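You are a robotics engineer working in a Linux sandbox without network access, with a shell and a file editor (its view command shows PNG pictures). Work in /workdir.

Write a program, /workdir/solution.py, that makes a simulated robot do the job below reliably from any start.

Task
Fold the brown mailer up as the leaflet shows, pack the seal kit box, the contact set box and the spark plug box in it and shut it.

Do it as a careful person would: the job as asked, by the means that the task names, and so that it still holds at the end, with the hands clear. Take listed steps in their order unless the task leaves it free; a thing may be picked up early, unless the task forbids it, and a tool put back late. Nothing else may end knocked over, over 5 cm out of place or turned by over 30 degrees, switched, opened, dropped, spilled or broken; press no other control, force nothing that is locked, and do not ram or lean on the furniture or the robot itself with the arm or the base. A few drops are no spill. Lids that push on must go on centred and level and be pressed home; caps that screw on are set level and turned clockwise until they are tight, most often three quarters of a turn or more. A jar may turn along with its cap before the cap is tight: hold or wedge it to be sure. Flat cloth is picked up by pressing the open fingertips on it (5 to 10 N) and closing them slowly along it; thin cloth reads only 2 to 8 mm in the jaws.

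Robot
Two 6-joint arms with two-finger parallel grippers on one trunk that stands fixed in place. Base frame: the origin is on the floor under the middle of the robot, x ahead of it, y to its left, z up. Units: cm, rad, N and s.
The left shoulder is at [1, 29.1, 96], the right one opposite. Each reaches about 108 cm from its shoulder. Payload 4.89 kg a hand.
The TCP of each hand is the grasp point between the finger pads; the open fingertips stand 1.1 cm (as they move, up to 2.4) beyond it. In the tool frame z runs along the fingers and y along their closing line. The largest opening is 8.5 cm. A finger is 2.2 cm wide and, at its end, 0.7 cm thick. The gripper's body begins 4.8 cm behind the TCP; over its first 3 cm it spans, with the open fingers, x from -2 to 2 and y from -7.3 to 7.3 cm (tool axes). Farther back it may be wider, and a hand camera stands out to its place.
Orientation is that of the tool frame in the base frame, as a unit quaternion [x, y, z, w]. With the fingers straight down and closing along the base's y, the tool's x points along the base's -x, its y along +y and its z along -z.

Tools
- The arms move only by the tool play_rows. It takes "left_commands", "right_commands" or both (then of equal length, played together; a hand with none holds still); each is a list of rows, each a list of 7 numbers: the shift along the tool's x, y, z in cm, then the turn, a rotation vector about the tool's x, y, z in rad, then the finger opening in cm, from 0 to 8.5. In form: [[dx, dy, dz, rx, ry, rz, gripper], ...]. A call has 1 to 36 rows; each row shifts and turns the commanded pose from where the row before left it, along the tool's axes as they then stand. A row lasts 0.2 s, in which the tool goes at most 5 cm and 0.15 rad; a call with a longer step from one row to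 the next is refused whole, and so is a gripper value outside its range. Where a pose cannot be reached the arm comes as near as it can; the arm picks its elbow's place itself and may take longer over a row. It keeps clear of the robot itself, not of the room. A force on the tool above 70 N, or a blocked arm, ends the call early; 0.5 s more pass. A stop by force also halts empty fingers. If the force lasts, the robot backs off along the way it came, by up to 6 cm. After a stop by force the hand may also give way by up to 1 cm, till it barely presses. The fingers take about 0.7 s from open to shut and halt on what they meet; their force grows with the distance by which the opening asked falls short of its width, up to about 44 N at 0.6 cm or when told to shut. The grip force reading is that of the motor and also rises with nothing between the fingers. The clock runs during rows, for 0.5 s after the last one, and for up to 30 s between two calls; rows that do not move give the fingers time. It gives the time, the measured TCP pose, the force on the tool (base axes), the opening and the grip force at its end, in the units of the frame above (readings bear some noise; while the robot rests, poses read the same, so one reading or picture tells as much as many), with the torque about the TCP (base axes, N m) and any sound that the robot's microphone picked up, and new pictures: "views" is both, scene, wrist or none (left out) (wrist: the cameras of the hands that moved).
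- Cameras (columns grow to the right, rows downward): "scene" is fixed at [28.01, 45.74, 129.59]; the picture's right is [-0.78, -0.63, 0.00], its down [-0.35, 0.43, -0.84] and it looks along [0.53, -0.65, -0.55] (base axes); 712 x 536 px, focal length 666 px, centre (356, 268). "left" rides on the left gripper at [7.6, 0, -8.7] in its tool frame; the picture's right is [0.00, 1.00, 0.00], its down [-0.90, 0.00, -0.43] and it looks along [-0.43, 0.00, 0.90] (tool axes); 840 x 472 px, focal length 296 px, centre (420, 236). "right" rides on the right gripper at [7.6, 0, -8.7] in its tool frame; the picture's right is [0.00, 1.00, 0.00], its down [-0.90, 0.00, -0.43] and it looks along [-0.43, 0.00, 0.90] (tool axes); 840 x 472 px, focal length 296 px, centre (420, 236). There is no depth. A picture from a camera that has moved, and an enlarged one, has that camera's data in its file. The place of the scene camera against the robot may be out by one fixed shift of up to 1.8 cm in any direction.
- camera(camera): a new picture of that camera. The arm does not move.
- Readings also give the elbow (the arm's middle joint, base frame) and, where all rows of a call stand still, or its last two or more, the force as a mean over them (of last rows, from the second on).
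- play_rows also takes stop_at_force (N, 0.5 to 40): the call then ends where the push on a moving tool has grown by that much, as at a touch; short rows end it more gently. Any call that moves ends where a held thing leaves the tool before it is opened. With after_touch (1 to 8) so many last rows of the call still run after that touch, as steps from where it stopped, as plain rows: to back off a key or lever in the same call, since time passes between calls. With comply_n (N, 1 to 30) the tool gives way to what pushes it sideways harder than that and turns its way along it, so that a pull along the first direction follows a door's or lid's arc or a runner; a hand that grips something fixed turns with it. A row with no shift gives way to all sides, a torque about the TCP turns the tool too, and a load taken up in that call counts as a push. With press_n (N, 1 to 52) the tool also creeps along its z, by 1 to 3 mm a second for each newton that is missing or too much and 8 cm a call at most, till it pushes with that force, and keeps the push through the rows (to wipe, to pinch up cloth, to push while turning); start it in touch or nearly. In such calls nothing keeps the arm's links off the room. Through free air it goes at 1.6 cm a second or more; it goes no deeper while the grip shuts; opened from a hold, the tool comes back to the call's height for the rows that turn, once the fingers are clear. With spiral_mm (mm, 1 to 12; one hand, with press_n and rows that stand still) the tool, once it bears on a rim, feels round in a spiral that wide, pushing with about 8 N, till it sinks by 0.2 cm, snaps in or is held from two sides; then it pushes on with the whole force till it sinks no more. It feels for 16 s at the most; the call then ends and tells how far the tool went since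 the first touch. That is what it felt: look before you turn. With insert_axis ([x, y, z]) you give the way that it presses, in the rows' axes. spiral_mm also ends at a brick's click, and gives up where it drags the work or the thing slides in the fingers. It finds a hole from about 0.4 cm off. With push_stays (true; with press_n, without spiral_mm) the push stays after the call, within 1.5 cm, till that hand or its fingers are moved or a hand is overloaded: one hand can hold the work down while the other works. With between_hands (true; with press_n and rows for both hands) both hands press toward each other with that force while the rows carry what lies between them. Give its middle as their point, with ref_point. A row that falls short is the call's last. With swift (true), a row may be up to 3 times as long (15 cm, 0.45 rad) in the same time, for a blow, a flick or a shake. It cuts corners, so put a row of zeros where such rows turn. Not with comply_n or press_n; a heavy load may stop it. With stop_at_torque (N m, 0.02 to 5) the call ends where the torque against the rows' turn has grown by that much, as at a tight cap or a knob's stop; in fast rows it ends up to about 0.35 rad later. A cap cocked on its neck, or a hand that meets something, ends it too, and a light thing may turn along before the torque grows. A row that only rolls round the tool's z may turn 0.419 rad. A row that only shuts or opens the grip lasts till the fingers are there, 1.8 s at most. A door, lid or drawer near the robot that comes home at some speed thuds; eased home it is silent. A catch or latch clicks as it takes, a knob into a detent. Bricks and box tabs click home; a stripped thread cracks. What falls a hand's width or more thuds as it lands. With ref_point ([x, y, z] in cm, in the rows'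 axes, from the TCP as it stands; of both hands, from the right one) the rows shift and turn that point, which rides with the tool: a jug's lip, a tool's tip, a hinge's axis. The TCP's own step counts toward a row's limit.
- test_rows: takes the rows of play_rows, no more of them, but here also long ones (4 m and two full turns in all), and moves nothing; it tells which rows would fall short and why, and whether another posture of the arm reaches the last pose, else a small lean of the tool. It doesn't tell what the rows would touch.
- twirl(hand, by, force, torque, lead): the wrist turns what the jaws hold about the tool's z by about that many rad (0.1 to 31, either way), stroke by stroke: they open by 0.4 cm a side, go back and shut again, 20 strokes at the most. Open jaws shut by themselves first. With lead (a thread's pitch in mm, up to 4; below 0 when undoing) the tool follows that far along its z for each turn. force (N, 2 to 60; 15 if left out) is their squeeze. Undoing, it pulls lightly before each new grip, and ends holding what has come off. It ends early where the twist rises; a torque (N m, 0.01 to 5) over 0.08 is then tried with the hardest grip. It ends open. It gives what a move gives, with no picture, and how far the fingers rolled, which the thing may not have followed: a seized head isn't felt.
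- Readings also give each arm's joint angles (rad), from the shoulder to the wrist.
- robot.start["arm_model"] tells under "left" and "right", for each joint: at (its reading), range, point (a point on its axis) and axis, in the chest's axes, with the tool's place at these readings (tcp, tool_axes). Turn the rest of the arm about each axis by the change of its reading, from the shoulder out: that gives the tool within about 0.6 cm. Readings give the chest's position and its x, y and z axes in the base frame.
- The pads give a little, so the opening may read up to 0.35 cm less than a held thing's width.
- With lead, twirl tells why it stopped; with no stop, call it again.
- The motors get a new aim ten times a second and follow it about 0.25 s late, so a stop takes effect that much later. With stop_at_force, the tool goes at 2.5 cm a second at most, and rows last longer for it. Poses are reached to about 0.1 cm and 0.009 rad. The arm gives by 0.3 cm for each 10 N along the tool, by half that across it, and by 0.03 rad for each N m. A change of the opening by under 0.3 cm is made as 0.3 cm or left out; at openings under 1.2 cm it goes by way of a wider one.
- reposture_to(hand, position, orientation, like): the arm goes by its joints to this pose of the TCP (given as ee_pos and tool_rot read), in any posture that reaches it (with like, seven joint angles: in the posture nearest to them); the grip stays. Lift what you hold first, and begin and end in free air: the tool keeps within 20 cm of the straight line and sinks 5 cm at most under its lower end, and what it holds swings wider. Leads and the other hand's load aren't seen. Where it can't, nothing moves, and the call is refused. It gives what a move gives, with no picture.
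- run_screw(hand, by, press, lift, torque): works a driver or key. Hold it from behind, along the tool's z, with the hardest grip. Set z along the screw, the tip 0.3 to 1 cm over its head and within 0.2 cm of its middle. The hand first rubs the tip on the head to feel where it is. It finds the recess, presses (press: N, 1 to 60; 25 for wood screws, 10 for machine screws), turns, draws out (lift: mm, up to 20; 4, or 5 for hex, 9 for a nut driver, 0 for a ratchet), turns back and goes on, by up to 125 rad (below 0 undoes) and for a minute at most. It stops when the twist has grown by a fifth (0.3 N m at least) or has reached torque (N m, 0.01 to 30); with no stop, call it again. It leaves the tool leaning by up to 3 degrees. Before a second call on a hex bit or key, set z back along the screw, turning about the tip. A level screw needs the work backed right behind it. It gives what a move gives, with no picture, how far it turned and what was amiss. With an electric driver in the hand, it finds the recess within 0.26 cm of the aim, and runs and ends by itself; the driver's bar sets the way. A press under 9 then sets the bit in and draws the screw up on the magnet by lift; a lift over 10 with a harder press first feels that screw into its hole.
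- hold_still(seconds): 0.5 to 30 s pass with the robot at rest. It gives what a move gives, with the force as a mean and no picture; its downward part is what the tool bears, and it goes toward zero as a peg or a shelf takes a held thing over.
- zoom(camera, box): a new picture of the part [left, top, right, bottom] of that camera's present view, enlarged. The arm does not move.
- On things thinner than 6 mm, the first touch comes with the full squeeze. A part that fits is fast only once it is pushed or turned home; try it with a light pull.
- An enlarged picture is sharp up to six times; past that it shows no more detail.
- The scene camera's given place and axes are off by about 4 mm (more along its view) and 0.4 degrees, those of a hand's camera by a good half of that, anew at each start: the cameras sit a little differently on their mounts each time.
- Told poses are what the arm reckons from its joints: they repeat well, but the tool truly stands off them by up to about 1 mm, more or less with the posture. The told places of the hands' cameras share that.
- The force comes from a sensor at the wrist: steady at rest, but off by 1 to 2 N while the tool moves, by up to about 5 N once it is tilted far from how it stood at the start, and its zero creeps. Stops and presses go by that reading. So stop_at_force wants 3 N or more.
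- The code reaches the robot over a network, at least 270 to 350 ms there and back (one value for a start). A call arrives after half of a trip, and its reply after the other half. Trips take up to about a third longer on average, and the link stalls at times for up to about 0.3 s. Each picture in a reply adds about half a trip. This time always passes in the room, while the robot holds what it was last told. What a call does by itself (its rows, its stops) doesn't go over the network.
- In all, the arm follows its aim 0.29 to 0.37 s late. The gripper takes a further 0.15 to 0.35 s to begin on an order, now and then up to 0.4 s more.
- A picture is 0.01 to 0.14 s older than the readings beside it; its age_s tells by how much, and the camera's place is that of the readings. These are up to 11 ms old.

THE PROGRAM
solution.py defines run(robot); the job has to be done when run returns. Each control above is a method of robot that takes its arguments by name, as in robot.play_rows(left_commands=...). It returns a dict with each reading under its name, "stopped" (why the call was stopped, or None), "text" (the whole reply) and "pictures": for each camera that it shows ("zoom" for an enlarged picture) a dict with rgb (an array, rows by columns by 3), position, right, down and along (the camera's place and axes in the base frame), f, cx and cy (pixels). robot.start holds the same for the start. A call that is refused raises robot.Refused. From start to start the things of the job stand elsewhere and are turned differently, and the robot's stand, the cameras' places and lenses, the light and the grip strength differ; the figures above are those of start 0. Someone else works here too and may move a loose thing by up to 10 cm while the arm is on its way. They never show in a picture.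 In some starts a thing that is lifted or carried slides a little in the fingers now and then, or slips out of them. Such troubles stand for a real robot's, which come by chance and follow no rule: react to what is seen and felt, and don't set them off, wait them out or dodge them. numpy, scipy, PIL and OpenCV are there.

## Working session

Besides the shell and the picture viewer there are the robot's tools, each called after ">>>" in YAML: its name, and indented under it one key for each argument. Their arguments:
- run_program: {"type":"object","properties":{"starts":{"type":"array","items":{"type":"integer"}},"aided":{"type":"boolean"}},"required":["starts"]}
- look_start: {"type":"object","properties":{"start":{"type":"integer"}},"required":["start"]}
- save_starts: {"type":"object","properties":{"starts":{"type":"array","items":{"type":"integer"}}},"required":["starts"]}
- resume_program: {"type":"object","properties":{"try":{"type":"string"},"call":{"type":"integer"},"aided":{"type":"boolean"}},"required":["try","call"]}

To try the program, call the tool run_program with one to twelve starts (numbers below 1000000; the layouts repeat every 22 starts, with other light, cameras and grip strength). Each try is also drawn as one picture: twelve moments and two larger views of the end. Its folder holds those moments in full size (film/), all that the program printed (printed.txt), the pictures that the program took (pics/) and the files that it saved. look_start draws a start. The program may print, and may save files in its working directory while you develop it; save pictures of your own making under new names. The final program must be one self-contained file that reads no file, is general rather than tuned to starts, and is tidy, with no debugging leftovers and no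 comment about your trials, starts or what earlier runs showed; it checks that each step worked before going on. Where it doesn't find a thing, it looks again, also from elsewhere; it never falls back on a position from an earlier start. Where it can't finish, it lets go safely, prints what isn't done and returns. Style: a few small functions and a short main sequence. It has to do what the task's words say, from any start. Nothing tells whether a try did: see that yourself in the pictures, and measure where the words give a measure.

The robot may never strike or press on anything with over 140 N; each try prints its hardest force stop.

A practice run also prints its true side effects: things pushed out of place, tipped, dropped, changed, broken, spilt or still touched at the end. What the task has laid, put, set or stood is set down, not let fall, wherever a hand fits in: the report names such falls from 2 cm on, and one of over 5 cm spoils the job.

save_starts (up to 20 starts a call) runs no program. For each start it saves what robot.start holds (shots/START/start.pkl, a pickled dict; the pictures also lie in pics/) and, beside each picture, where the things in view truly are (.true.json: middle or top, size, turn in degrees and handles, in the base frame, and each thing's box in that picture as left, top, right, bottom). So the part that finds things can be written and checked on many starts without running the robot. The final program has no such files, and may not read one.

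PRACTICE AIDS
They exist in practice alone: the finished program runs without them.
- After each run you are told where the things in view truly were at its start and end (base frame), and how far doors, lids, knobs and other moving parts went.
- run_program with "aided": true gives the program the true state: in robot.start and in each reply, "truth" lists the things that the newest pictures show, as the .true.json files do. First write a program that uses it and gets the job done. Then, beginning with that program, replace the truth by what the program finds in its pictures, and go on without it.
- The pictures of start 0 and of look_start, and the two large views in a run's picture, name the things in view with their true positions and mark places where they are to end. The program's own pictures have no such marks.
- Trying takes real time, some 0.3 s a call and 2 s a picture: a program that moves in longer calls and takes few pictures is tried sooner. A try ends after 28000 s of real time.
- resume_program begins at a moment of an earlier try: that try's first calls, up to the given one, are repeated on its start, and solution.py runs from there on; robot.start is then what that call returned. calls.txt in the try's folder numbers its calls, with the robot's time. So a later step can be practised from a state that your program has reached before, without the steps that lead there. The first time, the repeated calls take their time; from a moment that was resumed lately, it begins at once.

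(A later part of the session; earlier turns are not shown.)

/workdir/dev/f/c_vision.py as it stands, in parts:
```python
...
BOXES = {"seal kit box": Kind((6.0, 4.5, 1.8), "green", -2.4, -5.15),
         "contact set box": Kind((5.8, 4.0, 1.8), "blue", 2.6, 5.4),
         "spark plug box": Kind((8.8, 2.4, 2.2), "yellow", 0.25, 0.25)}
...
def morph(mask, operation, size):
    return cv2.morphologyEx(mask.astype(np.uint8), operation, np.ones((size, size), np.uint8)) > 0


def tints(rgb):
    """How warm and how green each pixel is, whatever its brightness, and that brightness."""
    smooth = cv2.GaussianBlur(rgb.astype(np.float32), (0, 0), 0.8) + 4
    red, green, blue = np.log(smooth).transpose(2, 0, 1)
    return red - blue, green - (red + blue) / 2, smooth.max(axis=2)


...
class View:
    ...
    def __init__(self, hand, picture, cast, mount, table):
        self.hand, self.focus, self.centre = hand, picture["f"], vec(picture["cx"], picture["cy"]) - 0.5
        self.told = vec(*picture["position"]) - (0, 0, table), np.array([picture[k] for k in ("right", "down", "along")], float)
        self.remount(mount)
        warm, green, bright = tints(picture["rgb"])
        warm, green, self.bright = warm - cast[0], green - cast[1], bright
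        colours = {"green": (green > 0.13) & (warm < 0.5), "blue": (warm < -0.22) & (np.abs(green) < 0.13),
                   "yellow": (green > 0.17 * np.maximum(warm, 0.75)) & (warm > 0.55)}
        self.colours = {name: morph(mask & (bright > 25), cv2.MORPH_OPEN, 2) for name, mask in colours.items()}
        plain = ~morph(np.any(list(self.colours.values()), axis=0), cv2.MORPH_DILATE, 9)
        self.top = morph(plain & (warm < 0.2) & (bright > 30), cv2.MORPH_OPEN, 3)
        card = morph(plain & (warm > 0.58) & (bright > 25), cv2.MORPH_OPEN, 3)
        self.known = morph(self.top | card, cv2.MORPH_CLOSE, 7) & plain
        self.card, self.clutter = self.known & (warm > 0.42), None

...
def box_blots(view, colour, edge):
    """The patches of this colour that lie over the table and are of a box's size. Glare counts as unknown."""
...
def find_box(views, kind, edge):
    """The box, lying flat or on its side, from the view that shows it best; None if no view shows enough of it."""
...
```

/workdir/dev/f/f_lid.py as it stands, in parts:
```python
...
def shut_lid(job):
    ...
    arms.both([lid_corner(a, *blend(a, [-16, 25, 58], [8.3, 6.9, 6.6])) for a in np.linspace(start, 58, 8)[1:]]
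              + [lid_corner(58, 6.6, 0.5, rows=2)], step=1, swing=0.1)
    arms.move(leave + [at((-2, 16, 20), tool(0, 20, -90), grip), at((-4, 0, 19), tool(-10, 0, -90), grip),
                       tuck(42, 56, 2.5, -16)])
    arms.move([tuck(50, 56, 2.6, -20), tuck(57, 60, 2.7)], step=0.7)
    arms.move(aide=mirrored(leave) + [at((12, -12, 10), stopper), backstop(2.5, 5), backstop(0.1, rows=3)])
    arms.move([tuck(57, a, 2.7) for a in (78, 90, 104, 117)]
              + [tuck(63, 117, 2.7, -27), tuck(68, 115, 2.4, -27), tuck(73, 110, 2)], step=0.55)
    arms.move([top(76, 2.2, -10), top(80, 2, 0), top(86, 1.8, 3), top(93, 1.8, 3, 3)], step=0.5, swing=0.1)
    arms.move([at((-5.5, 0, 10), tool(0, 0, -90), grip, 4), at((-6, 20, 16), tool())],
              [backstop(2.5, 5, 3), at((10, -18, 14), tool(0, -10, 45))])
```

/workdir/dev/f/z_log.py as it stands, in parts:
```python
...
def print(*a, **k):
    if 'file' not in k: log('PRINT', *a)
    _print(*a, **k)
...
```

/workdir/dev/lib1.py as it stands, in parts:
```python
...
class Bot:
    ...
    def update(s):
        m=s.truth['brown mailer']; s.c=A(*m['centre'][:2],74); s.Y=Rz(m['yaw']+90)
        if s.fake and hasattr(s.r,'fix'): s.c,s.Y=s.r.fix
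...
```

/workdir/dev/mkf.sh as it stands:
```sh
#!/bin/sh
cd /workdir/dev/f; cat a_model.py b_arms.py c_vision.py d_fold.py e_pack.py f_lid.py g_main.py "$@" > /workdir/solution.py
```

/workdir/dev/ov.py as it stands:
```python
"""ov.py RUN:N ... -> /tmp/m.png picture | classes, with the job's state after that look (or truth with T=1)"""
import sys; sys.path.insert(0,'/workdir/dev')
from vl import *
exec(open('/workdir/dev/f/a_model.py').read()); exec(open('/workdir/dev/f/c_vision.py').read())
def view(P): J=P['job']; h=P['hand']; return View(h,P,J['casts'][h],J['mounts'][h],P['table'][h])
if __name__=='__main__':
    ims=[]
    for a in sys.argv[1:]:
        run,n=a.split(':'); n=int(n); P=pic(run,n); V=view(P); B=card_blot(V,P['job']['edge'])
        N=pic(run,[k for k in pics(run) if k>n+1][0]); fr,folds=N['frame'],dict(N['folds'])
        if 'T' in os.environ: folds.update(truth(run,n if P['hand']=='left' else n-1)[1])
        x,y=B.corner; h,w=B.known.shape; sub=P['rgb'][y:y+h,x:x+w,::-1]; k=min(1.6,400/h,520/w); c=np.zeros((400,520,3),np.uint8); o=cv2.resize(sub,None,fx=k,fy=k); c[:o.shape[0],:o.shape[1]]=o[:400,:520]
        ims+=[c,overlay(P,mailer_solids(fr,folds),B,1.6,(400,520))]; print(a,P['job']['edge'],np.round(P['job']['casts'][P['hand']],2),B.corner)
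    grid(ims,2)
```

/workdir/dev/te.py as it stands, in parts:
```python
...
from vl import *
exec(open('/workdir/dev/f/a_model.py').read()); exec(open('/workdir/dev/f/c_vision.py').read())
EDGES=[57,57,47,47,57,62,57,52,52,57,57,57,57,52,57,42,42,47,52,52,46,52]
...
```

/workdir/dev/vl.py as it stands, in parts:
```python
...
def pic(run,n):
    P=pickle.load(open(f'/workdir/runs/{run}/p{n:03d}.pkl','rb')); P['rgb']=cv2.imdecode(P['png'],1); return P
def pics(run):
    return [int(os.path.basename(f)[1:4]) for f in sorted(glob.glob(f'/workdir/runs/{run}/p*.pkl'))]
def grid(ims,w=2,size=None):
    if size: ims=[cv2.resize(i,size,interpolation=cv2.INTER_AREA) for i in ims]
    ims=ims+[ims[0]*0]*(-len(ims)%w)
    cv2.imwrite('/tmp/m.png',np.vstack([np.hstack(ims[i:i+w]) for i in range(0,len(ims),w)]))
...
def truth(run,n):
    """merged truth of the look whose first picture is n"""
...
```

```bash
cd /workdir/dev; cat > /tmp/a.py <<'E'
import sys; sys.path.insert(0,'/workdir/dev')
from ov import *
run='039_start12'; ims=[]
for n in (197,198):
    P=pic(run,n); V=view(P); im=P['rgb'][...,::-1].copy(); o=im.copy()
    o[V.colours['green']]=(0,255,0); o[V.colours['yellow']]=(0,255,255); o[V.colours['blue']]=(255,0,0)
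    ims+=[im,o]
    for name,k in BOXES.items(): print(n,name,find_box([V],k,P['job']['edge']))
grid(ims,2)
E
python3 /tmp/a.py; ls ../runs/039_start12 | tr '\n' ' ' | cut -c1-900
```

```text
197 seal kit box Box(pose=array([ 67.11253911, -10.20304231,   4.0724341 ]), size=(6.0, 4.5, 1.8))
197 contact set box Box(pose=array([66.62775826,  0.97915337, 21.51268184]), size=(5.8, 4.0, 1.8))
197 spark plug box Box(pose=array([66.98275909, -7.71753426, 55.29137957]), size=(8.8, 2.4, 2.2))
198 seal kit box Box(pose=array([ 66.9671806 ,  -8.77490985, 175.76468282]), size=(6.0, 4.5, 1.8))
198 contact set box Box(pose=array([ 66.21019487,   3.00075301, 183.42422759]), size=(5.8, 4.0, 1.8))
198 spark plug box None
calls.txt film film.png log.txt p002.pkl p003.pkl p005.pkl p006.pkl p015.pkl p016.pkl p018.pkl p019.pkl p024.pkl p025.pkl p027.pkl p028.pkl p030.pkl p031.pkl p033.pkl p034.pkl p037.pkl p038.pkl p040.pkl p041.pkl p056.pkl p057.pkl p059.pkl p060.pkl p068.pkl p069.pkl p071.pkl p072.pkl p079.pkl p080.pkl p082.pkl p083.pkl p091.pkl p092.pkl p094.pkl p095.pkl p103.pkl p104.pkl p106.pkl p107.pkl p130.pkl p131.pkl p133.pkl p134.pkl p155.pkl p156.pkl p158.pkl p165.pkl p166.pkl p173.pkl p174.pkl p176.pkl p177.pkl p179.pkl p186.pkl p187.pkl p194.pkl p195.pkl p197.pkl p198.pkl p200.pkl p204.pkl p205.pkl p207.pkl p211.pkl p212.pkl p214.pkl p215.pkl p217.pkl p224.pkl p225.pkl p231.pkl p232.pkl p234.pkl p235.pkl p237.pkl p238.pkl p253.pkl p254.pkl p256.pkl p257.pkl p268.pkl p269.pkl pics printed.txt solution.py 
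```

View /tmp/m.png

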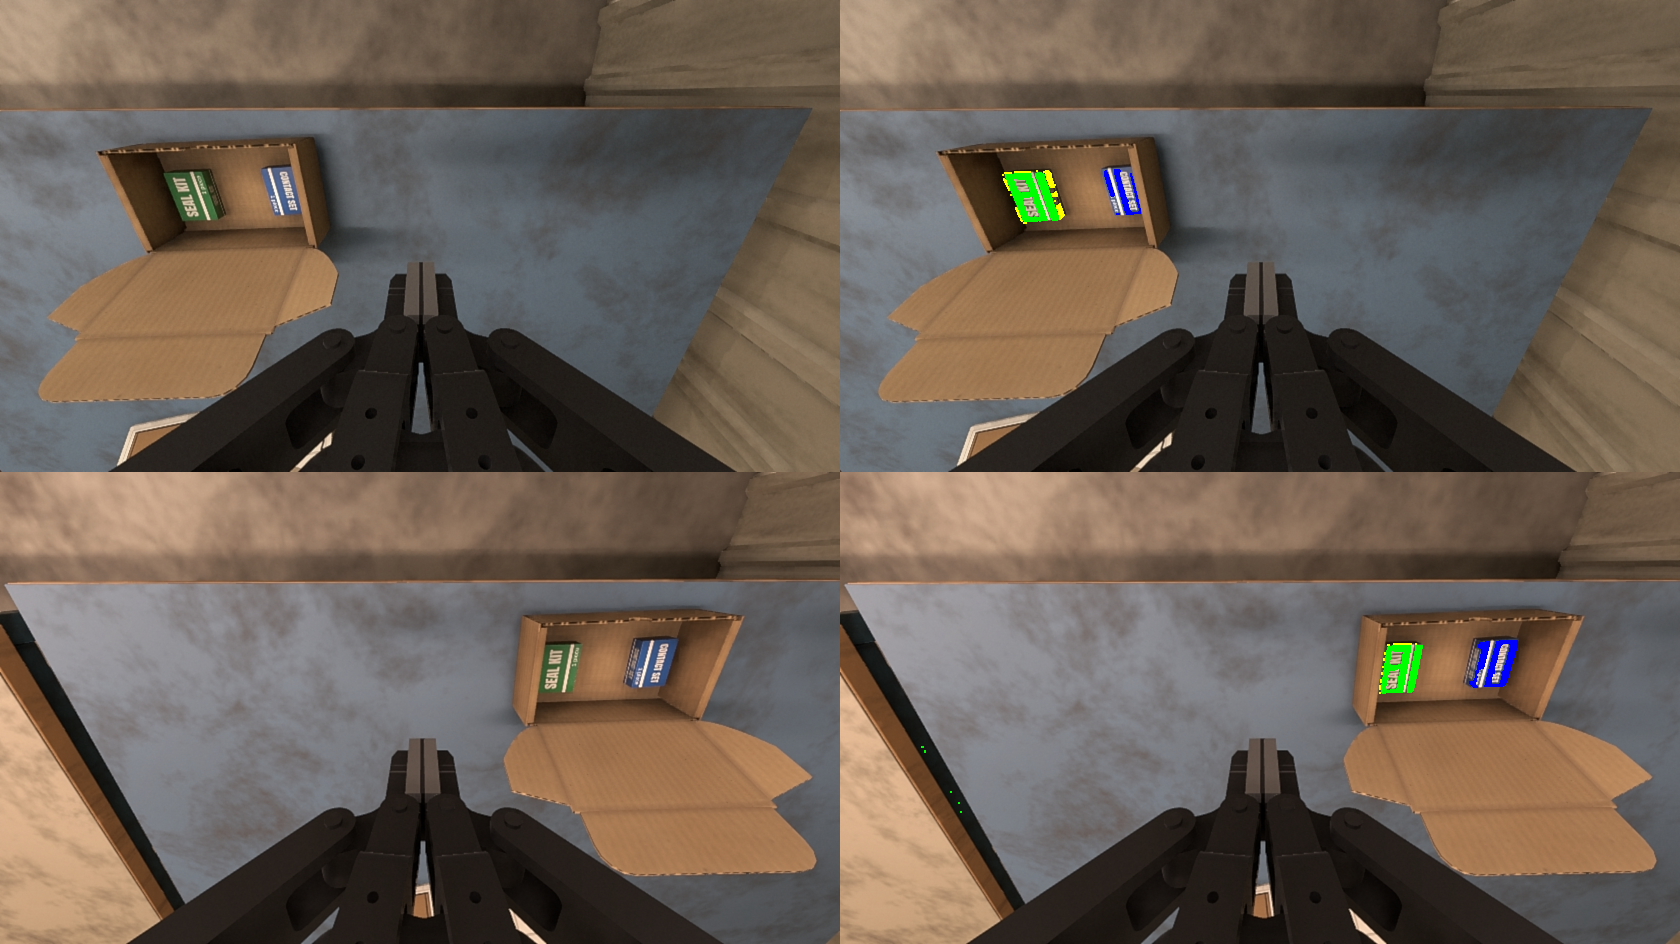

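```bash
cd /workdir/dev; cat > /tmp/st.py <<'E'
import sys; sys.path.insert(0,'/workdir/dev')
from ov import *
out=[]
for d in sorted(glob.glob('/workdir/runs/03[89]_start*')):
    run=os.path.basename(d); T={}
    for n in pics(run):
        P=pic(run,n); T.update(P['truth'])
        if P['job']['edge'] is None: continue
        w=P['where']
        if not (w.startswith('pack') or w.startswith('pick') or w.startswith('carry') or w.startswith('attempt') and n%3==0 or n<30): continue
        V=view(P); warm,green,bright=tints(P['rgb']); c=P['job']['casts'][P['hand']]; warm=warm-c[0]; green=green-c[1]
        for name,k in BOXES.items():
            for mid,B in box_blots(V,k.colour,P['job']['edge']):
                x,y=B.corner; h,ww=B.covered.shape; cov=B.covered>0; m=V.colours[k.colour][y:y+h,x:x+ww]&cov
                dist=np.hypot(*(mid-T[name]['centre'][:2])) if name in T else -1
                out.append((name,run,n,w,dist,np.median(warm[y:y+h,x:x+ww][m]),np.median(green[y:y+h,x:x+ww][m]),np.median(bright[y:y+h,x:x+ww][m]),m.sum()/cov.sum(),int(m.sum())))
pickle.dump(out,open('/tmp/st.pkl','wb'))
for name in BOXES:
    for lab,sel in (('true',lambda d:0<=d<4),('false',lambda d:d>=4)):
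        A=np.array([o[5:] for o in out if o[0]==name and sel(o[4])])
        if len(A): print(name,lab,len(A),'\n',np.round(np.percentile(A,[0,2,10,50,90,100],axis=0),2).T)
for o in out:
    if o[4]>=4: print(*[round(float(x),2) if not isinstance(x,str) else x for x in o])
E
time python3 /tmp/st.py 2>&1 | cut -c1-150 | head -120
```

```text
seal kit box true 287 
 [[4.0000e-02 1.1000e-01 1.4000e-01 1.7000e-01 2.8000e-01 3.3000e-01]
 [2.0000e-01 2.3000e-01 3.3000e-01 3.8000e-01 4.5000e-01 5.2000e-01]
 [5.4090e+01 6.4540e+01 9.4260e+01 1.2613e+02 1.5795e+02 1.9597e+02]
 [4.5000e-01 5.9000e-01 6.6000e-01 7.4000e-01 8.0000e-01 9.5000e-01]
 [1.5900e+02 3.1696e+02 7.0880e+02 1.3060e+03 2.5330e+03 5.6620e+03]]
contact set box true 233 
 [[-8.3000e-01 -8.0000e-01 -7.0000e-01 -5.7000e-01 -4.4000e-01 -2.6000e-01]
 [-7.0000e-02 -6.0000e-02 -5.0000e-02 -3.0000e-02 -1.0000e-02  2.0000e-02]
 [ 5.2900e+01  5.8440e+01  8.9990e+01  1.4261e+02  1.7709e+02  2.1236e+02]
 [ 1.8000e-01  4.0000e-01  4.9000e-01  6.1000e-01  7.0000e-01  9.0000e-01]
 [ 1.3200e+02  1.7140e+02  3.1720e+02  8.8800e+02  2.7804e+03  6.1610e+03]]
spark plug box true 239 
 [[1.0000e+00 1.2100e+00 1.3500e+00 1.5200e+00 1.6100e+00 1.7200e+00]
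 [2.7000e-01 3.6000e-01 3.9000e-01 4.4000e-01 4.7000e-01 5.3000e-01]
 [1.0956e+02 1.2528e+02 1.4425e+02 1.6913e+02 2.0254e+02 2.3262e+02]
 [4.4000e-01 5.7000e-01 8.7000e-01 9.5000e-01 9.7000e-01 9.8000e-01]
 [1.7300e+02 5.7200e+02 7.6440e+02 1.6400e+03 3.3924e+03 1.4540e+04]]
spark plug box false 86 
 [[5.5000e-01 5.7000e-01 6.7000e-01 7.8000e-01 1.2500e+00 1.6000e+00]
 [1.7000e-01 2.0000e-01 2.1000e-01 2.4000e-01 3.2000e-01 4.5000e-01]
 [3.8960e+01 4.0570e+01 4.4600e+01 5.3700e+01 1.0287e+02 1.5093e+02]
 [9.0000e-02 1.1000e-01 1.3000e-01 2.3000e-01 8.0000e-01 9.7000e-01]
 [5.8000e+01 7.6700e+01 1.4100e+02 2.9350e+02 4.4450e+02 7.6200e+02]]
spark plug box 038_start11 51.0 attempt:10 4.21 1.28 0.33 116.88 0.97 147.0
spark plug box 038_start3 32.0 pick:7 4.88 1.6 0.45 150.93 0.95 338.0
spark plug box 038_start4 204.0 pack:16 50.51 0.88 0.24 44.9 0.35 424.0
spark plug box 038_start4 205.0 pack:16 52.27 0.85 0.24 41.72 0.16 290.0
spark plug box 038_start4 207.0 attempt:10 51.45 0.8 0.29 54.48 0.21 454.0
spark plug box 038_start4 225.0 pack:16 50.72 0.8 0.25 43.11 0.27 408.0
spark plug box 038_start4 226.0 pack:16 52.01 0.79 0.23 48.02 0.13 254.0
spark plug box 038_start4 228.0 attempt:10 51.1 0.76 0.28 52.85 0.23 372.0
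spark plug box 038_start4 245.0 pack:16 4.87 0.83 0.24 44.71 0.17 317.0
spark plug box 038_start7 84.0 attempt:10 4.45 1.25 0.31 123.31 0.87 154.0
spark plug box 038_start7 96.0 attempt:10 4.52 1.26 0.31 112.07 0.88 139.0
spark plug box 038_start7 186.0 attempt:10 4.26 1.28 0.32 110.31 0.89 187.0
spark plug box 038_start7 204.0 pack:16 47.08 0.68 0.29 50.1 0.19 471.0
spark plug box 038_start7 204.0 pack:16 4.08 1.28 0.33 115.29 0.9 202.0
spark plug box 038_start7 205.0 pack:16 48.02 0.76 0.23 53.19 0.13 243.0
spark plug box 038_start7 207.0 attempt:10 47.36 0.7 0.32 58.52 0.18 454.0
spark plug box 038_start7 207.0 attempt:10 4.09 1.36 0.34 129.63 0.89 208.0
spark plug box 038_start7 225.0 pack:16 47.5 0.65 0.31 53.76 0.16 394.0
spark plug box 038_start7 225.0 pack:16 4.07 1.25 0.34 127.56 0.9 188.0
spark plug box 038_start7 226.0 pack:16 48.38 0.7 0.26 41.15 0.23 157.0
spark plug box 038_start7 228.0 attempt:10 47.37 0.69 0.32 58.54 0.18 441.0
spark plug box 038_start7 228.0 attempt:10 4.13 1.33 0.35 135.41 0.9 210.0
spark plug box 038_start7 245.0 pack:16 5.51 0.76 0.24 44.33 0.23 245.0
spark plug box 039_start0 201.0 pack:16 38.65 0.83 0.23 56.83 0.28 422.0
spark plug box 039_start0 202.0 pack:16 40.22 0.78 0.22 52.34 0.12 238.0
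spark plug box 039_start0 204.0 attempt:10 38.65 0.82 0.24 57.96 0.34 448.0
spark plug box 039_start0 234.0 pack:16 38.46 0.79 0.23 52.65 0.35 394.0
spark plug box 039_start0 235.0 pack:16 39.96 0.76 0.2 60.71 0.13 270.0
spark plug box 039_start0 237.0 attempt:10 38.84 0.78 0.27 56.57 0.28 421.0
spark plug box 039_start0 254.0 pack:16 5.15 0.81 0.23 52.89 0.16 302.0
spark plug box 039_start10 200.0 pack:16 44.97 0.73 0.25 46.14 0.16 423.0
spark plug box 039_start10 201.0 pack:16 45.53 0.76 0.21 62.5 0.11 291.0
spark plug box 039_start10 204.0 attempt:10 45.22 0.61 0.32 86.28 0.14 93.0
spark plug box 039_start10 221.0 pack:16 44.27 0.71 0.29 45.66 0.25 347.0
spark plug box 039_start10 222.0 pack:16 46.76 0.7 0.26 47.84 0.25 169.0
spark plug box 039_start10 222.0 pack:16 46.81 0.64 0.25 72.03 0.11 97.0
spark plug box 039_start10 225.0 attempt:10 46.18 0.57 0.34 87.72 0.22 76.0
spark plug box 039_start10 241.0 pack:16 5.95 0.71 0.26 56.12 0.09 342.0
spark plug box 039_start10 242.0 pack:16 7.12 0.7 0.19 91.17 0.24 77.0
spark plug box 039_start10 264.0 attempt:10 7.37 0.6 0.35 76.32 0.28 85.0
spark plug box 039_start11 199.0 pack:16 47.13 1.16 0.22 46.49 0.27 356.0
spark plug box 039_start11 199.0 pack:16 41.7 0.85 0.22 56.31 0.44 429.0
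spark plug box 039_start11 200.0 pack:16 43.44 0.81 0.22 64.76 0.14 296.0
spark plug box 039_start11 220.0 pack:16 47.38 1.12 0.2 54.41 0.26 311.0
spark plug box 039_start11 220.0 pack:16 41.91 0.82 0.22 55.01 0.31 404.0
spark plug box 039_start11 221.0 pack:16 43.55 0.83 0.24 59.82 0.16 290.0
spark plug box 039_start11 240.0 pack:16 9.64 1.21 0.21 50.84 0.15 153.0
spark plug box 039_start11 240.0 pack:16 4.74 0.82 0.24 60.42 0.14 282.0
spark plug box 039_start12 173.0 pack:16 36.39 0.73 0.22 47.54 0.23 404.0
spark plug box 039_start12 174.0 pack:16 37.41 0.77 0.22 55.02 0.14 271.0
spark plug box 039_start12 177.0 attempt:10 37.28 0.57 0.32 83.38 0.14 58.0
spark plug box 039_start12 194.0 pack:16 36.19 0.7 0.27 46.54 0.26 334.0
spark plug box 039_start12 195.0 pack:16 37.48 0.75 0.22 59.06 0.12 231.0
spark plug box 039_start12 204.0 attempt:10 36.84 0.69 0.31 49.18 0.19 336.0
spark plug box 039_start12 214.0 pack:3 36.49 0.73 0.31 44.94 0.26 762.0
spark plug box 039_start12 231.0 pack:16 4.92 0.76 0.21 51.72 0.14 285.0
spark plug box 039_start15 173.0 pack:16 37.37 0.8 0.23 42.2 0.3 400.0
spark plug box 039_start15 174.0 pack:16 38.44 0.73 0.22 54.55 0.11 246.0
spark plug box 039_start15 177.0 attempt:10 40.12 0.55 0.32 95.43 0.28 84.0
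spark plug box 039_start15 194.0 pack:16 37.42 0.75 0.23 40.83 0.29 382.0
spark plug box 039_start15 198.0 attempt:10 39.84 0.58 0.31 91.0 0.13 149.0
spark plug box 039_start15 214.0 pack:16 5.04 0.79 0.23 56.09 0.15 265.0
spark plug box 039_start6 215.0 pack:16 46.32 0.83 0.26 48.55 0.24 489.0
spark plug box 039_start6 216.0 pack:16 47.4 0.82 0.23 48.02 0.13 255.0
spark plug box 039_start6 236.0 pack:16 46.88 0.79 0.3 46.36 0.21 471.0
spark plug box 039_start6 237.0 pack:16 47.34 0.83 0.24 47.47 0.14 226.0
spark plug box 039_start6 256.0 pack:16 4.88 0.81 0.22 51.18 0.14 276.0
spark plug box 039_start8 186.0 pack:16 38.83 0.78 0.21 46.4 0.27 364.0
spark plug box 039_start8 187.0 pack:16 39.19 0.8 0.17 59.36 0.21 149.0
spark plug box 039_start8 189.0 attempt:10 38.79 0.76 0.21 60.06 0.26 297.0
spark plug box 039_start8 207.0 pack:16 39.01 0.75 0.23 44.5 0.25 330.0
spark plug box 039_start8 208.0 pack:16 40.01 0.75 0.2 57.7 0.12 206.0
spark plug box 039_start8 210.0 attempt:10 38.89 0.72 0.23 52.42 0.25 306.0
spark plug box 039_start8 213.0 pick:7 38.12 0.67 0.27 45.73 0.73 725.0
spark plug box 039_start8 222.0 attempt:10 39.34 0.72 0.24 50.82 0.23 300.0
spark plug box 039_start8 225.0 pick:7 38.48 0.67 0.27 45.26 0.68 611.0
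spark plug box 039_start8 241.0 pack:16 5.24 0.78 0.22 53.37 0.14 237.0
spark plug box 039_start9 186.0 pack:16 35.8 0.85 0.23 52.17 0.29 441.0
spark plug box 039_start9 187.0 pack:16 39.16 1.3 0.23 38.96 0.09 135.0
spark plug box 039_start9 187.0 pack:16 37.55 0.77 0.24 50.64 0.15 233.0
spark plug box 039_start9 189.0 attempt:10 35.15 0.84 0.23 57.61 0.67 362.0
spark plug box 039_start9 207.0 pack:16 35.81 0.8 0.25 48.63 0.27 399.0
spark plug box 039_start9 208.0 pack:16 39.54 1.24 0.23 39.96 0.19 143.0
spark plug box 039_start9 208.0 pack:16 37.97 0.71 0.23 53.69 0.17 184.0
spark plug box 039_start9 210.0 attempt:10 35.63 0.78 0.27 57.59 0.31 358.0
spark plug box 039_start9 227.0 pack:16 4.75 0.83 0.24 53.71 0.17 310.0
real	0m29.360s
user	0m29.158s
sys	0m0.668s
```

```bash
cd /workdir/dev; python3 - <<'E'
p='f/c_vision.py'; s=open(p).read()
old='''        colours = {"green": (green > 0.13) & (warm < 0.5), "blue": (warm < -0.22) & (np.abs(green) < 0.13),
                   "yellow": (green > 0.17 * np.maximum(warm, 0.75)) & (warm > 0.55)}
        self.colours = {name: morph(mask & (bright > 25), cv2.MORPH_OPEN, 2) for name, mask in colours.items()}
        plain = ~morph(np.any(list(self.colours.values()), axis=0), cv2.MORPH_DILATE, 9)
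'''
new='''        colours = {"green": (green > 0.13) & (warm < 0.5), "blue": (warm < -0.22) & (np.abs(green) < 0.13),
                   "yellow": (green > 0.17 * np.maximum(warm, 0.75)) & (warm > 0.55)}
        self.colours = {name: morph(mask & (bright > 25), cv2.MORPH_OPEN, 2) for name, mask in colours.items()}
        plain = ~morph(np.any(list(self.colours.values()), axis=0), cv2.MORPH_DILATE, 9)
        full_yellow = morph((green > 0.27) & (warm > 0.95) & (bright > 70), cv2.MORPH_OPEN, 3)
        self.colours["yellow"] &= morph(full_yellow, cv2.MORPH_DILATE, 41)      # green in the card's shade is a dull yellow
'''
assert old in s; open(p,'w').write(s.replace(old,new))
E
python3 /tmp/st.py 2>&1 | cut -c1-150 | head -60
```

```text
seal kit box true 287 
 [[4.0000e-02 1.1000e-01 1.4000e-01 1.7000e-01 2.8000e-01 3.3000e-01]
 [2.0000e-01 2.3000e-01 3.3000e-01 3.8000e-01 4.5000e-01 5.2000e-01]
 [5.4090e+01 6.4540e+01 9.4260e+01 1.2613e+02 1.5795e+02 1.9597e+02]
 [4.5000e-01 5.9000e-01 6.6000e-01 7.4000e-01 8.0000e-01 9.5000e-01]
 [1.5900e+02 3.1696e+02 7.0880e+02 1.3060e+03 2.5330e+03 5.6620e+03]]
contact set box true 233 
 [[-8.3000e-01 -8.0000e-01 -7.0000e-01 -5.7000e-01 -4.4000e-01 -2.6000e-01]
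 [-7.0000e-02 -6.0000e-02 -5.0000e-02 -3.0000e-02 -1.0000e-02  2.0000e-02]
 [ 5.2900e+01  5.8440e+01  8.9990e+01  1.4261e+02  1.7709e+02  2.1236e+02]
 [ 1.8000e-01  4.0000e-01  4.9000e-01  6.1000e-01  7.0000e-01  9.0000e-01]
 [ 1.3200e+02  1.7140e+02  3.1720e+02  8.8800e+02  2.7804e+03  6.1610e+03]]
spark plug box true 240 
 [[1.0000e+00 1.2000e+00 1.3500e+00 1.5200e+00 1.6100e+00 1.7200e+00]
 [2.7000e-01 3.6000e-01 3.9000e-01 4.4000e-01 4.7000e-01 5.3000e-01]
 [1.0956e+02 1.2553e+02 1.4485e+02 1.6911e+02 2.0252e+02 2.3262e+02]
 [6.8000e-01 7.3000e-01 8.5000e-01 9.5000e-01 9.7000e-01 9.8000e-01]
 [1.7300e+02 5.7450e+02 7.6470e+02 1.6440e+03 3.3882e+03 1.4540e+04]]
spark plug box false 9 
 [[1.2500e+00 1.2500e+00 1.2500e+00 1.2800e+00 1.4100e+00 1.6000e+00]
 [3.1000e-01 3.1000e-01 3.1000e-01 3.3000e-01 3.7000e-01 4.5000e-01]
 [1.1031e+02 1.1060e+02 1.1172e+02 1.2331e+02 1.3851e+02 1.5093e+02]
 [8.7000e-01 8.7000e-01 8.8000e-01 9.0000e-01 9.5000e-01 9.7000e-01]
 [1.3900e+02 1.4028e+02 1.4540e+02 1.8800e+02 2.3560e+02 3.3800e+02]]
spark plug box 038_start11 51.0 attempt:10 4.21 1.28 0.33 116.88 0.97 147.0
spark plug box 038_start3 32.0 pick:7 4.88 1.6 0.45 150.93 0.95 338.0
spark plug box 038_start7 84.0 attempt:10 4.45 1.25 0.31 123.31 0.87 154.0
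spark plug box 038_start7 96.0 attempt:10 4.52 1.26 0.31 112.07 0.88 139.0
spark plug box 038_start7 186.0 attempt:10 4.26 1.28 0.32 110.31 0.89 187.0
spark plug box 038_start7 204.0 pack:16 4.08 1.28 0.33 115.29 0.9 202.0
spark plug box 038_start7 207.0 attempt:10 4.09 1.36 0.34 129.63 0.89 208.0
spark plug box 038_start7 225.0 pack:16 4.07 1.25 0.34 127.56 0.9 188.0
spark plug box 038_start7 228.0 attempt:10 4.13 1.33 0.35 135.41 0.9 210.0
```

```bash
cd /workdir; for s in 9 6 0; do echo == $s; grep -E "shut_lid" runs/039_start$s/log.txt | cut -c1-170; tail -5 runs/039_start$s/log.txt | cut -c1-250; done; ls runs/039_start9/film
```

```text
== 9
251 shut_lid:19 t599 L [7.8,17.1,13.9] F[7,4,2] g3.00/0 R [7.9,-17.1,13.8] F[1,-1,2] g3.00/0 
254 shut_lid:20 t602 L [7.5,11.6,13.2] F[7,5,2] g3.00/0 R [7.6,-11.6,13.0] F[1,-1,2] g3.00/0 
255 shut_lid:21 t604 L [7.6,8.2,13.3] F[7,6,2] g3.04/1 R [7.6,-8.2,13.1] F[2,-3,2] g3.04/0 
256 shut_lid:22 t608 L [0.5,8.7,8.3] F[4,1,2] g3.00/0 R [0.6,-8.7,8.2] F[1,-1,2] g3.04/1 
257 shut_lid:24 t614 L [-2.2,-0.0,14.7] F[0,-1,1] g3.59/0 R F[1,-2,2] g3.04/0 
258 shut_lid:26 t616 L [-4.2,-0.0,12.0] F[0,-1,2] g3.57/0 R F[1,-2,0] g3.00/0 
259 shut_lid:27 t621 L F[0,0,1] g3.59/0 R [6.8,-0.0,3.6] F[1,-1,1] 
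260 shut_lid:28 t625 L [-3.3,-0.1,8.3] F[-2,-2,3] g3.63/1 R F[4,-1,1] 
261 shut_lid:30 t628 L [-5.2,-0.0,6.1] F[1,1,4] g3.59/1 R F[1,-1,1] 
262 shut_lid:31 t632 L [-6.0,20.0,16.2] F[0,0,1] R [10.1,-18.0,14.0] F[1,-1,0] 
262 shut_lid:31 t632 L [-6.0,20.0,16.2] F[0,0,1] R [10.1,-18.0,14.0] F[1,-1,0] 
263 _park2:0 t635 L [-2.0,22.1,25.1] F[0,0,0] R [-3.8,-21.9,25.0] F[1,0,0] 
    SEE True [66.6,3.72,1.94] amiss 0.0006 front=88 back=92 lid=90 tuck=90 frontE=90 backE=91 wing=89 outer=90 top=88 inner=90 frontER=90 backER=88 wingR=89 outerR=89 topR=94 innerR=90 (1s)
    err [0.1,0.02,-0.06] 
PRINT The mailer is folded, packed and shut.
== 6
280 shut_lid:19 t662 L [7.9,17.2,13.8] F[1,0,1] g3.00/0 R [7.9,-17.2,13.8] F[1,1,-1] g3.00/0 
283 shut_lid:20 t665 L [7.6,11.7,13.2] F[1,0,0] g3.00/0 R [7.6,-11.7,13.1] F[1,2,-1] g3.00/0 
284 shut_lid:21 t668 L [7.5,8.3,13.1] F[1,2,2] g3.04/1 R [7.6,-8.2,13.1] F[2,0,-1] g3.00/1 
285 shut_lid:22 t672 L [0.5,8.7,8.2] F[1,-1,2] g3.00/0 R [0.6,-8.7,8.1] F[1,2,0] g3.04/1 
286 shut_lid:24 t677 L [-2.2,0.0,14.6] F[0,0,2] g3.60/0 R F[1,1,1] g3.04/1 
287 shut_lid:26 t679 L [-4.2,0.1,11.9] F[-1,-1,4] g3.56/0 R F[1,1,-2] g3.00/0 
288 shut_lid:27 t684 L F[-2,0,2] g3.60/0 R [6.8,-0.1,3.6] F[2,1,0] 
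289 shut_lid:28 t688 L [-3.2,0.0,8.2] F[-5,0,4] g3.64/2 R F[4,1,0] 
290 shut_lid:30 t691 L [-5.2,0.1,6.1] F[0,1,4] g3.60/0 R F[1,1,-1] 
291 shut_lid:31 t695 L [-6.0,20.1,16.2] F[0,0,1] R [10.1,-18.1,14.0] F[0,0,0] 
291 shut_lid:31 t695 L [-6.0,20.1,16.2] F[0,0,1] R [10.1,-18.1,14.0] F[0,0,0] 
292 _park2:0 t698 L [-3.5,22.0,25.1] F[0,0,0] R [-2.4,-22.1,25.0] F[0,0,1] 
    SEE True [65.37,1.3,-2.7] amiss 0.0006 front=89 back=92 lid=90 tuck=90 frontE=90 backE=91 wing=89 outer=90 top=86 inner=90 frontER=90 backER=90 wingR=89 outerR=90 topR=92 innerR=90 (1s)
    err [0.07,-0.1,-0.7] top:93(true)
PRINT The mailer is folded, packed and shut.
== 0
278 shut_lid:19 t647 L [8.0,17.2,13.8] F[0,-3,0] g3.01/0 R [8.0,-17.3,13.7] F[-1,0,1] g3.01/0 
281 shut_lid:20 t649 L [7.7,11.7,13.1] F[0,-3,0] g3.01/0 R [7.8,-11.8,13.1] F[0,0,0] g3.01/0 
282 shut_lid:21 t652 L [7.7,8.3,13.1] F[0,-1,0] g3.01/0 R [7.9,-8.4,13.1] F[0,-3,1] g3.01/1 
283 shut_lid:22 t656 L [0.5,8.7,8.2] F[2,-4,3] g3.01/2 R [0.7,-8.7,8.1] F[0,1,3] g3.01/0 
284 shut_lid:24 t661 L [-2.3,0.1,14.6] F[0,-1,1] g3.60/0 R F[-1,0,4] g3.01/1 
285 shut_lid:26 t663 L [-4.2,0.1,11.9] F[0,-1,3] g3.60/0 R F[-1,1,2] g3.01/0 
286 shut_lid:27 t668 L F[0,0,2] g3.60/0 R [7.0,-0.1,3.6] F[1,0,1] 
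287 shut_lid:28 t672 L [-3.2,0.0,8.2] F[0,-2,4] g3.60/1 R F[2,0,1] 
288 shut_lid:30 t675 L [-5.2,0.1,5.9] F[0,0,3] g3.60/1 R F[0,0,2] 
289 shut_lid:31 t680 L [-6.1,20.1,16.1] F[0,0,0] R [10.1,-18.2,14.0] F[1,1,0] 
289 shut_lid:31 t680 L [-6.1,20.1,16.1] F[0,0,0] R [10.1,-18.2,14.0] F[1,1,0] 
290 _park2:0 t682 L [-2.6,22.1,25.1] F[-1,0,0] R [-3.5,-22.0,24.9] F[0,1,0] 
    SEE True [66.49,-3.65,0.91] amiss 0.0008 front=90 back=93 lid=90 tuck=90 frontE=90 backE=92 wing=89 outer=90 top=94 inner=90 frontER=91 backER=88 wingR=89 outerR=90 topR=89 innerR=90 (1s)
    err [-0.01,0.05,-0.09] 
PRINT The mailer is folded, packed and shut.
00_0s.png
01_26s.png
02_53s.png
03_91s.png
04_119s.png
05_153s.png
06_199s.png
07_251s.png
08_321s.png
09_421s.png
10_521s.png
11_636s.png
```

```bash
cd /workdir; python3 - <<'E'
import cv2,numpy as np,sys
sys.path.insert(0,'dev')
from vl import *
ims=[]
for s in (9,0):
    r=f'039_start{s}'; ns=pics(r)[-2:]
    a=cv2.imread(sorted(glob.glob(f'runs/{r}/film/*.png'))[-1]); print(a.shape)
    ims.append(cv2.resize(a,(712,536)))
    P=pic(r,ns[0]); ims.append(cv2.resize(P['rgb'][70:300,60:366,::-1],(712,536),interpolation=cv2.INTER_CUBIC))
    T=truth(r,ns[0])[2]
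    print({k:(t.get('now'),t['centre']) for k,t in T.items()})
grid(ims,2)
E
```

```text
(400, 640, 3)Traceback (most recent call last):
  File "<stdin>", line 11, in <module>
KeyError: 'centre'
```

View /tmp/m.png

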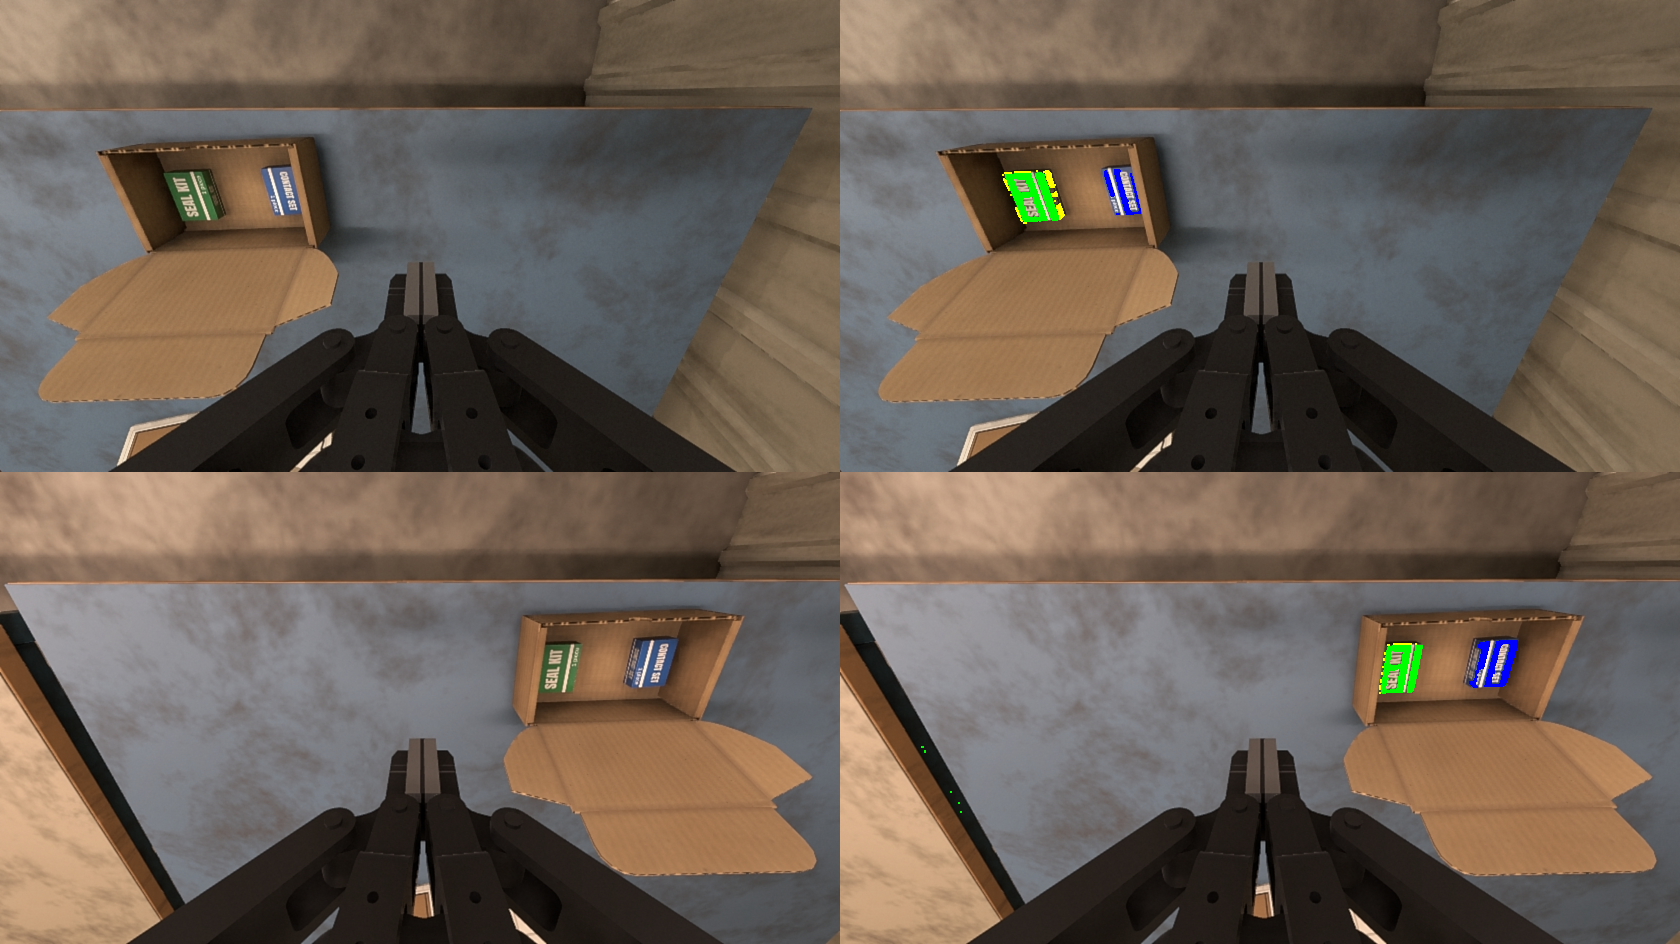

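```bash
cd /workdir; python3 - <<'E'
import cv2,numpy as np,sys
sys.path.insert(0,'dev')
from vl import *
ims=[]
for s in (9,0):
    r=f'039_start{s}'; ns=pics(r)[-2:]
    a=cv2.imread(sorted(glob.glob(f'runs/{r}/film/*.png'))[-1])
    ims.append(cv2.resize(a,(640,400)))
    P=pic(r,ns[0]); ims.append(cv2.resize(P['rgb'][90:290,60:380,::-1],(640,400),interpolation=cv2.INTER_CUBIC))
    T=truth(r,ns[0])[2]
    print({k:(t.get('now'),t.get('centre')) for k,t in T.items()})
grid(ims,2)
E
```

```text
{'brown mailer': (None, [66.5, 3.7, 74.1]), 'seal kit box': (None, [67.1, -1.7, 75.2]), 'inside': (None, None), 'spark plug box': (None, [66.8, 3.9, 75.4]), 'right wall top': (93.8, [66.8, -5.8, 79.9]), 'left wall top': (93.5, [66.2, 13.2, 79.9]), 'right lid wing': (88.9, [66.8, -5.0, 77.8]), 'left lid wing': (88.9, [66.1, 12.4, 77.8]), 'right outer wall': (89.5, [66.9, -6.1, 77.1]), 'right front ear': (89.5, [63.6, -5.9, 77.0]), 'left outer wall': (89.5, [66.1, 13.6, 77.1]), 'left front ear': (89.5, [63.0, 13.1, 77.0]), 'right inner wall': (85.5, [66.8, -5.4, 77.1]), 'left inner wall': (85.8, [66.2, 12.8, 77.1]), 'left back ear': (89.5, [69.3, 13.3, 76.9]), 'lid': (89.4, [66.5, 3.7, 79.9])}
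{'brown mailer': (None, [66.5, -3.7, 74.1]), 'seal kit box': (None, [67.3, -9.1, 75.2]), 'inside': (None, None), 'contact set box': (None, [67.2, 2.0, 75.2]), 'spark plug box': (None, [67.0, -3.3, 75.4]), 'right wall top': (93.8, [66.6, -13.2, 79.9]), 'left wall top': (93.5, [66.4, 5.8, 79.9]), 'right outer wall': (89.5, [66.7, -13.6, 77.1]), 'right front ear': (89.5, [63.4, -13.3, 77.0]), 'right lid wing': (88.9, [66.6, -12.5, 77.6]), 'left outer wall': (89.5, [66.4, 6.1, 77.1]), 'left lid wing': (88.9, [66.4, 5.0, 77.6]), 'left front ear': (89.5, [63.2, 5.8, 77.0]), 'right inner wall': (85.5, [66.6, -12.9, 77.1]), 'left inner wall': (85.8, [66.4, 5.4, 77.1]), 'right back ear': (89.5, [69.7, -13.2, 76.9])}
```

View /tmp/m.png

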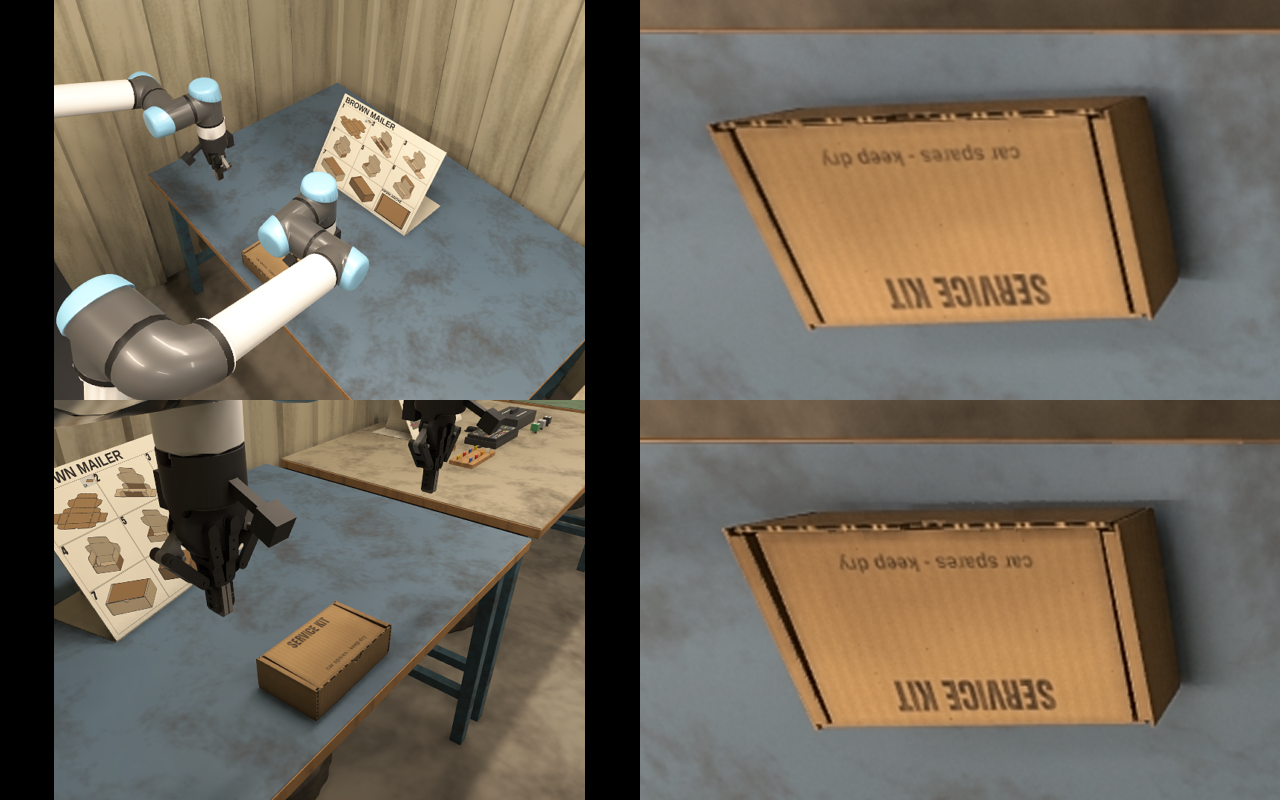

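```bash
cd /workdir/dev; sed -i 's/top(93, 1.8, 3, 3)/top(94.5, 1.8, 3, 3)/' f/f_lid.py; ./mkf.sh z_log.py; python3 -m pyflakes ../solution.py 2>&1 | head
```

```text
python3.13: No module named pyflakes
```

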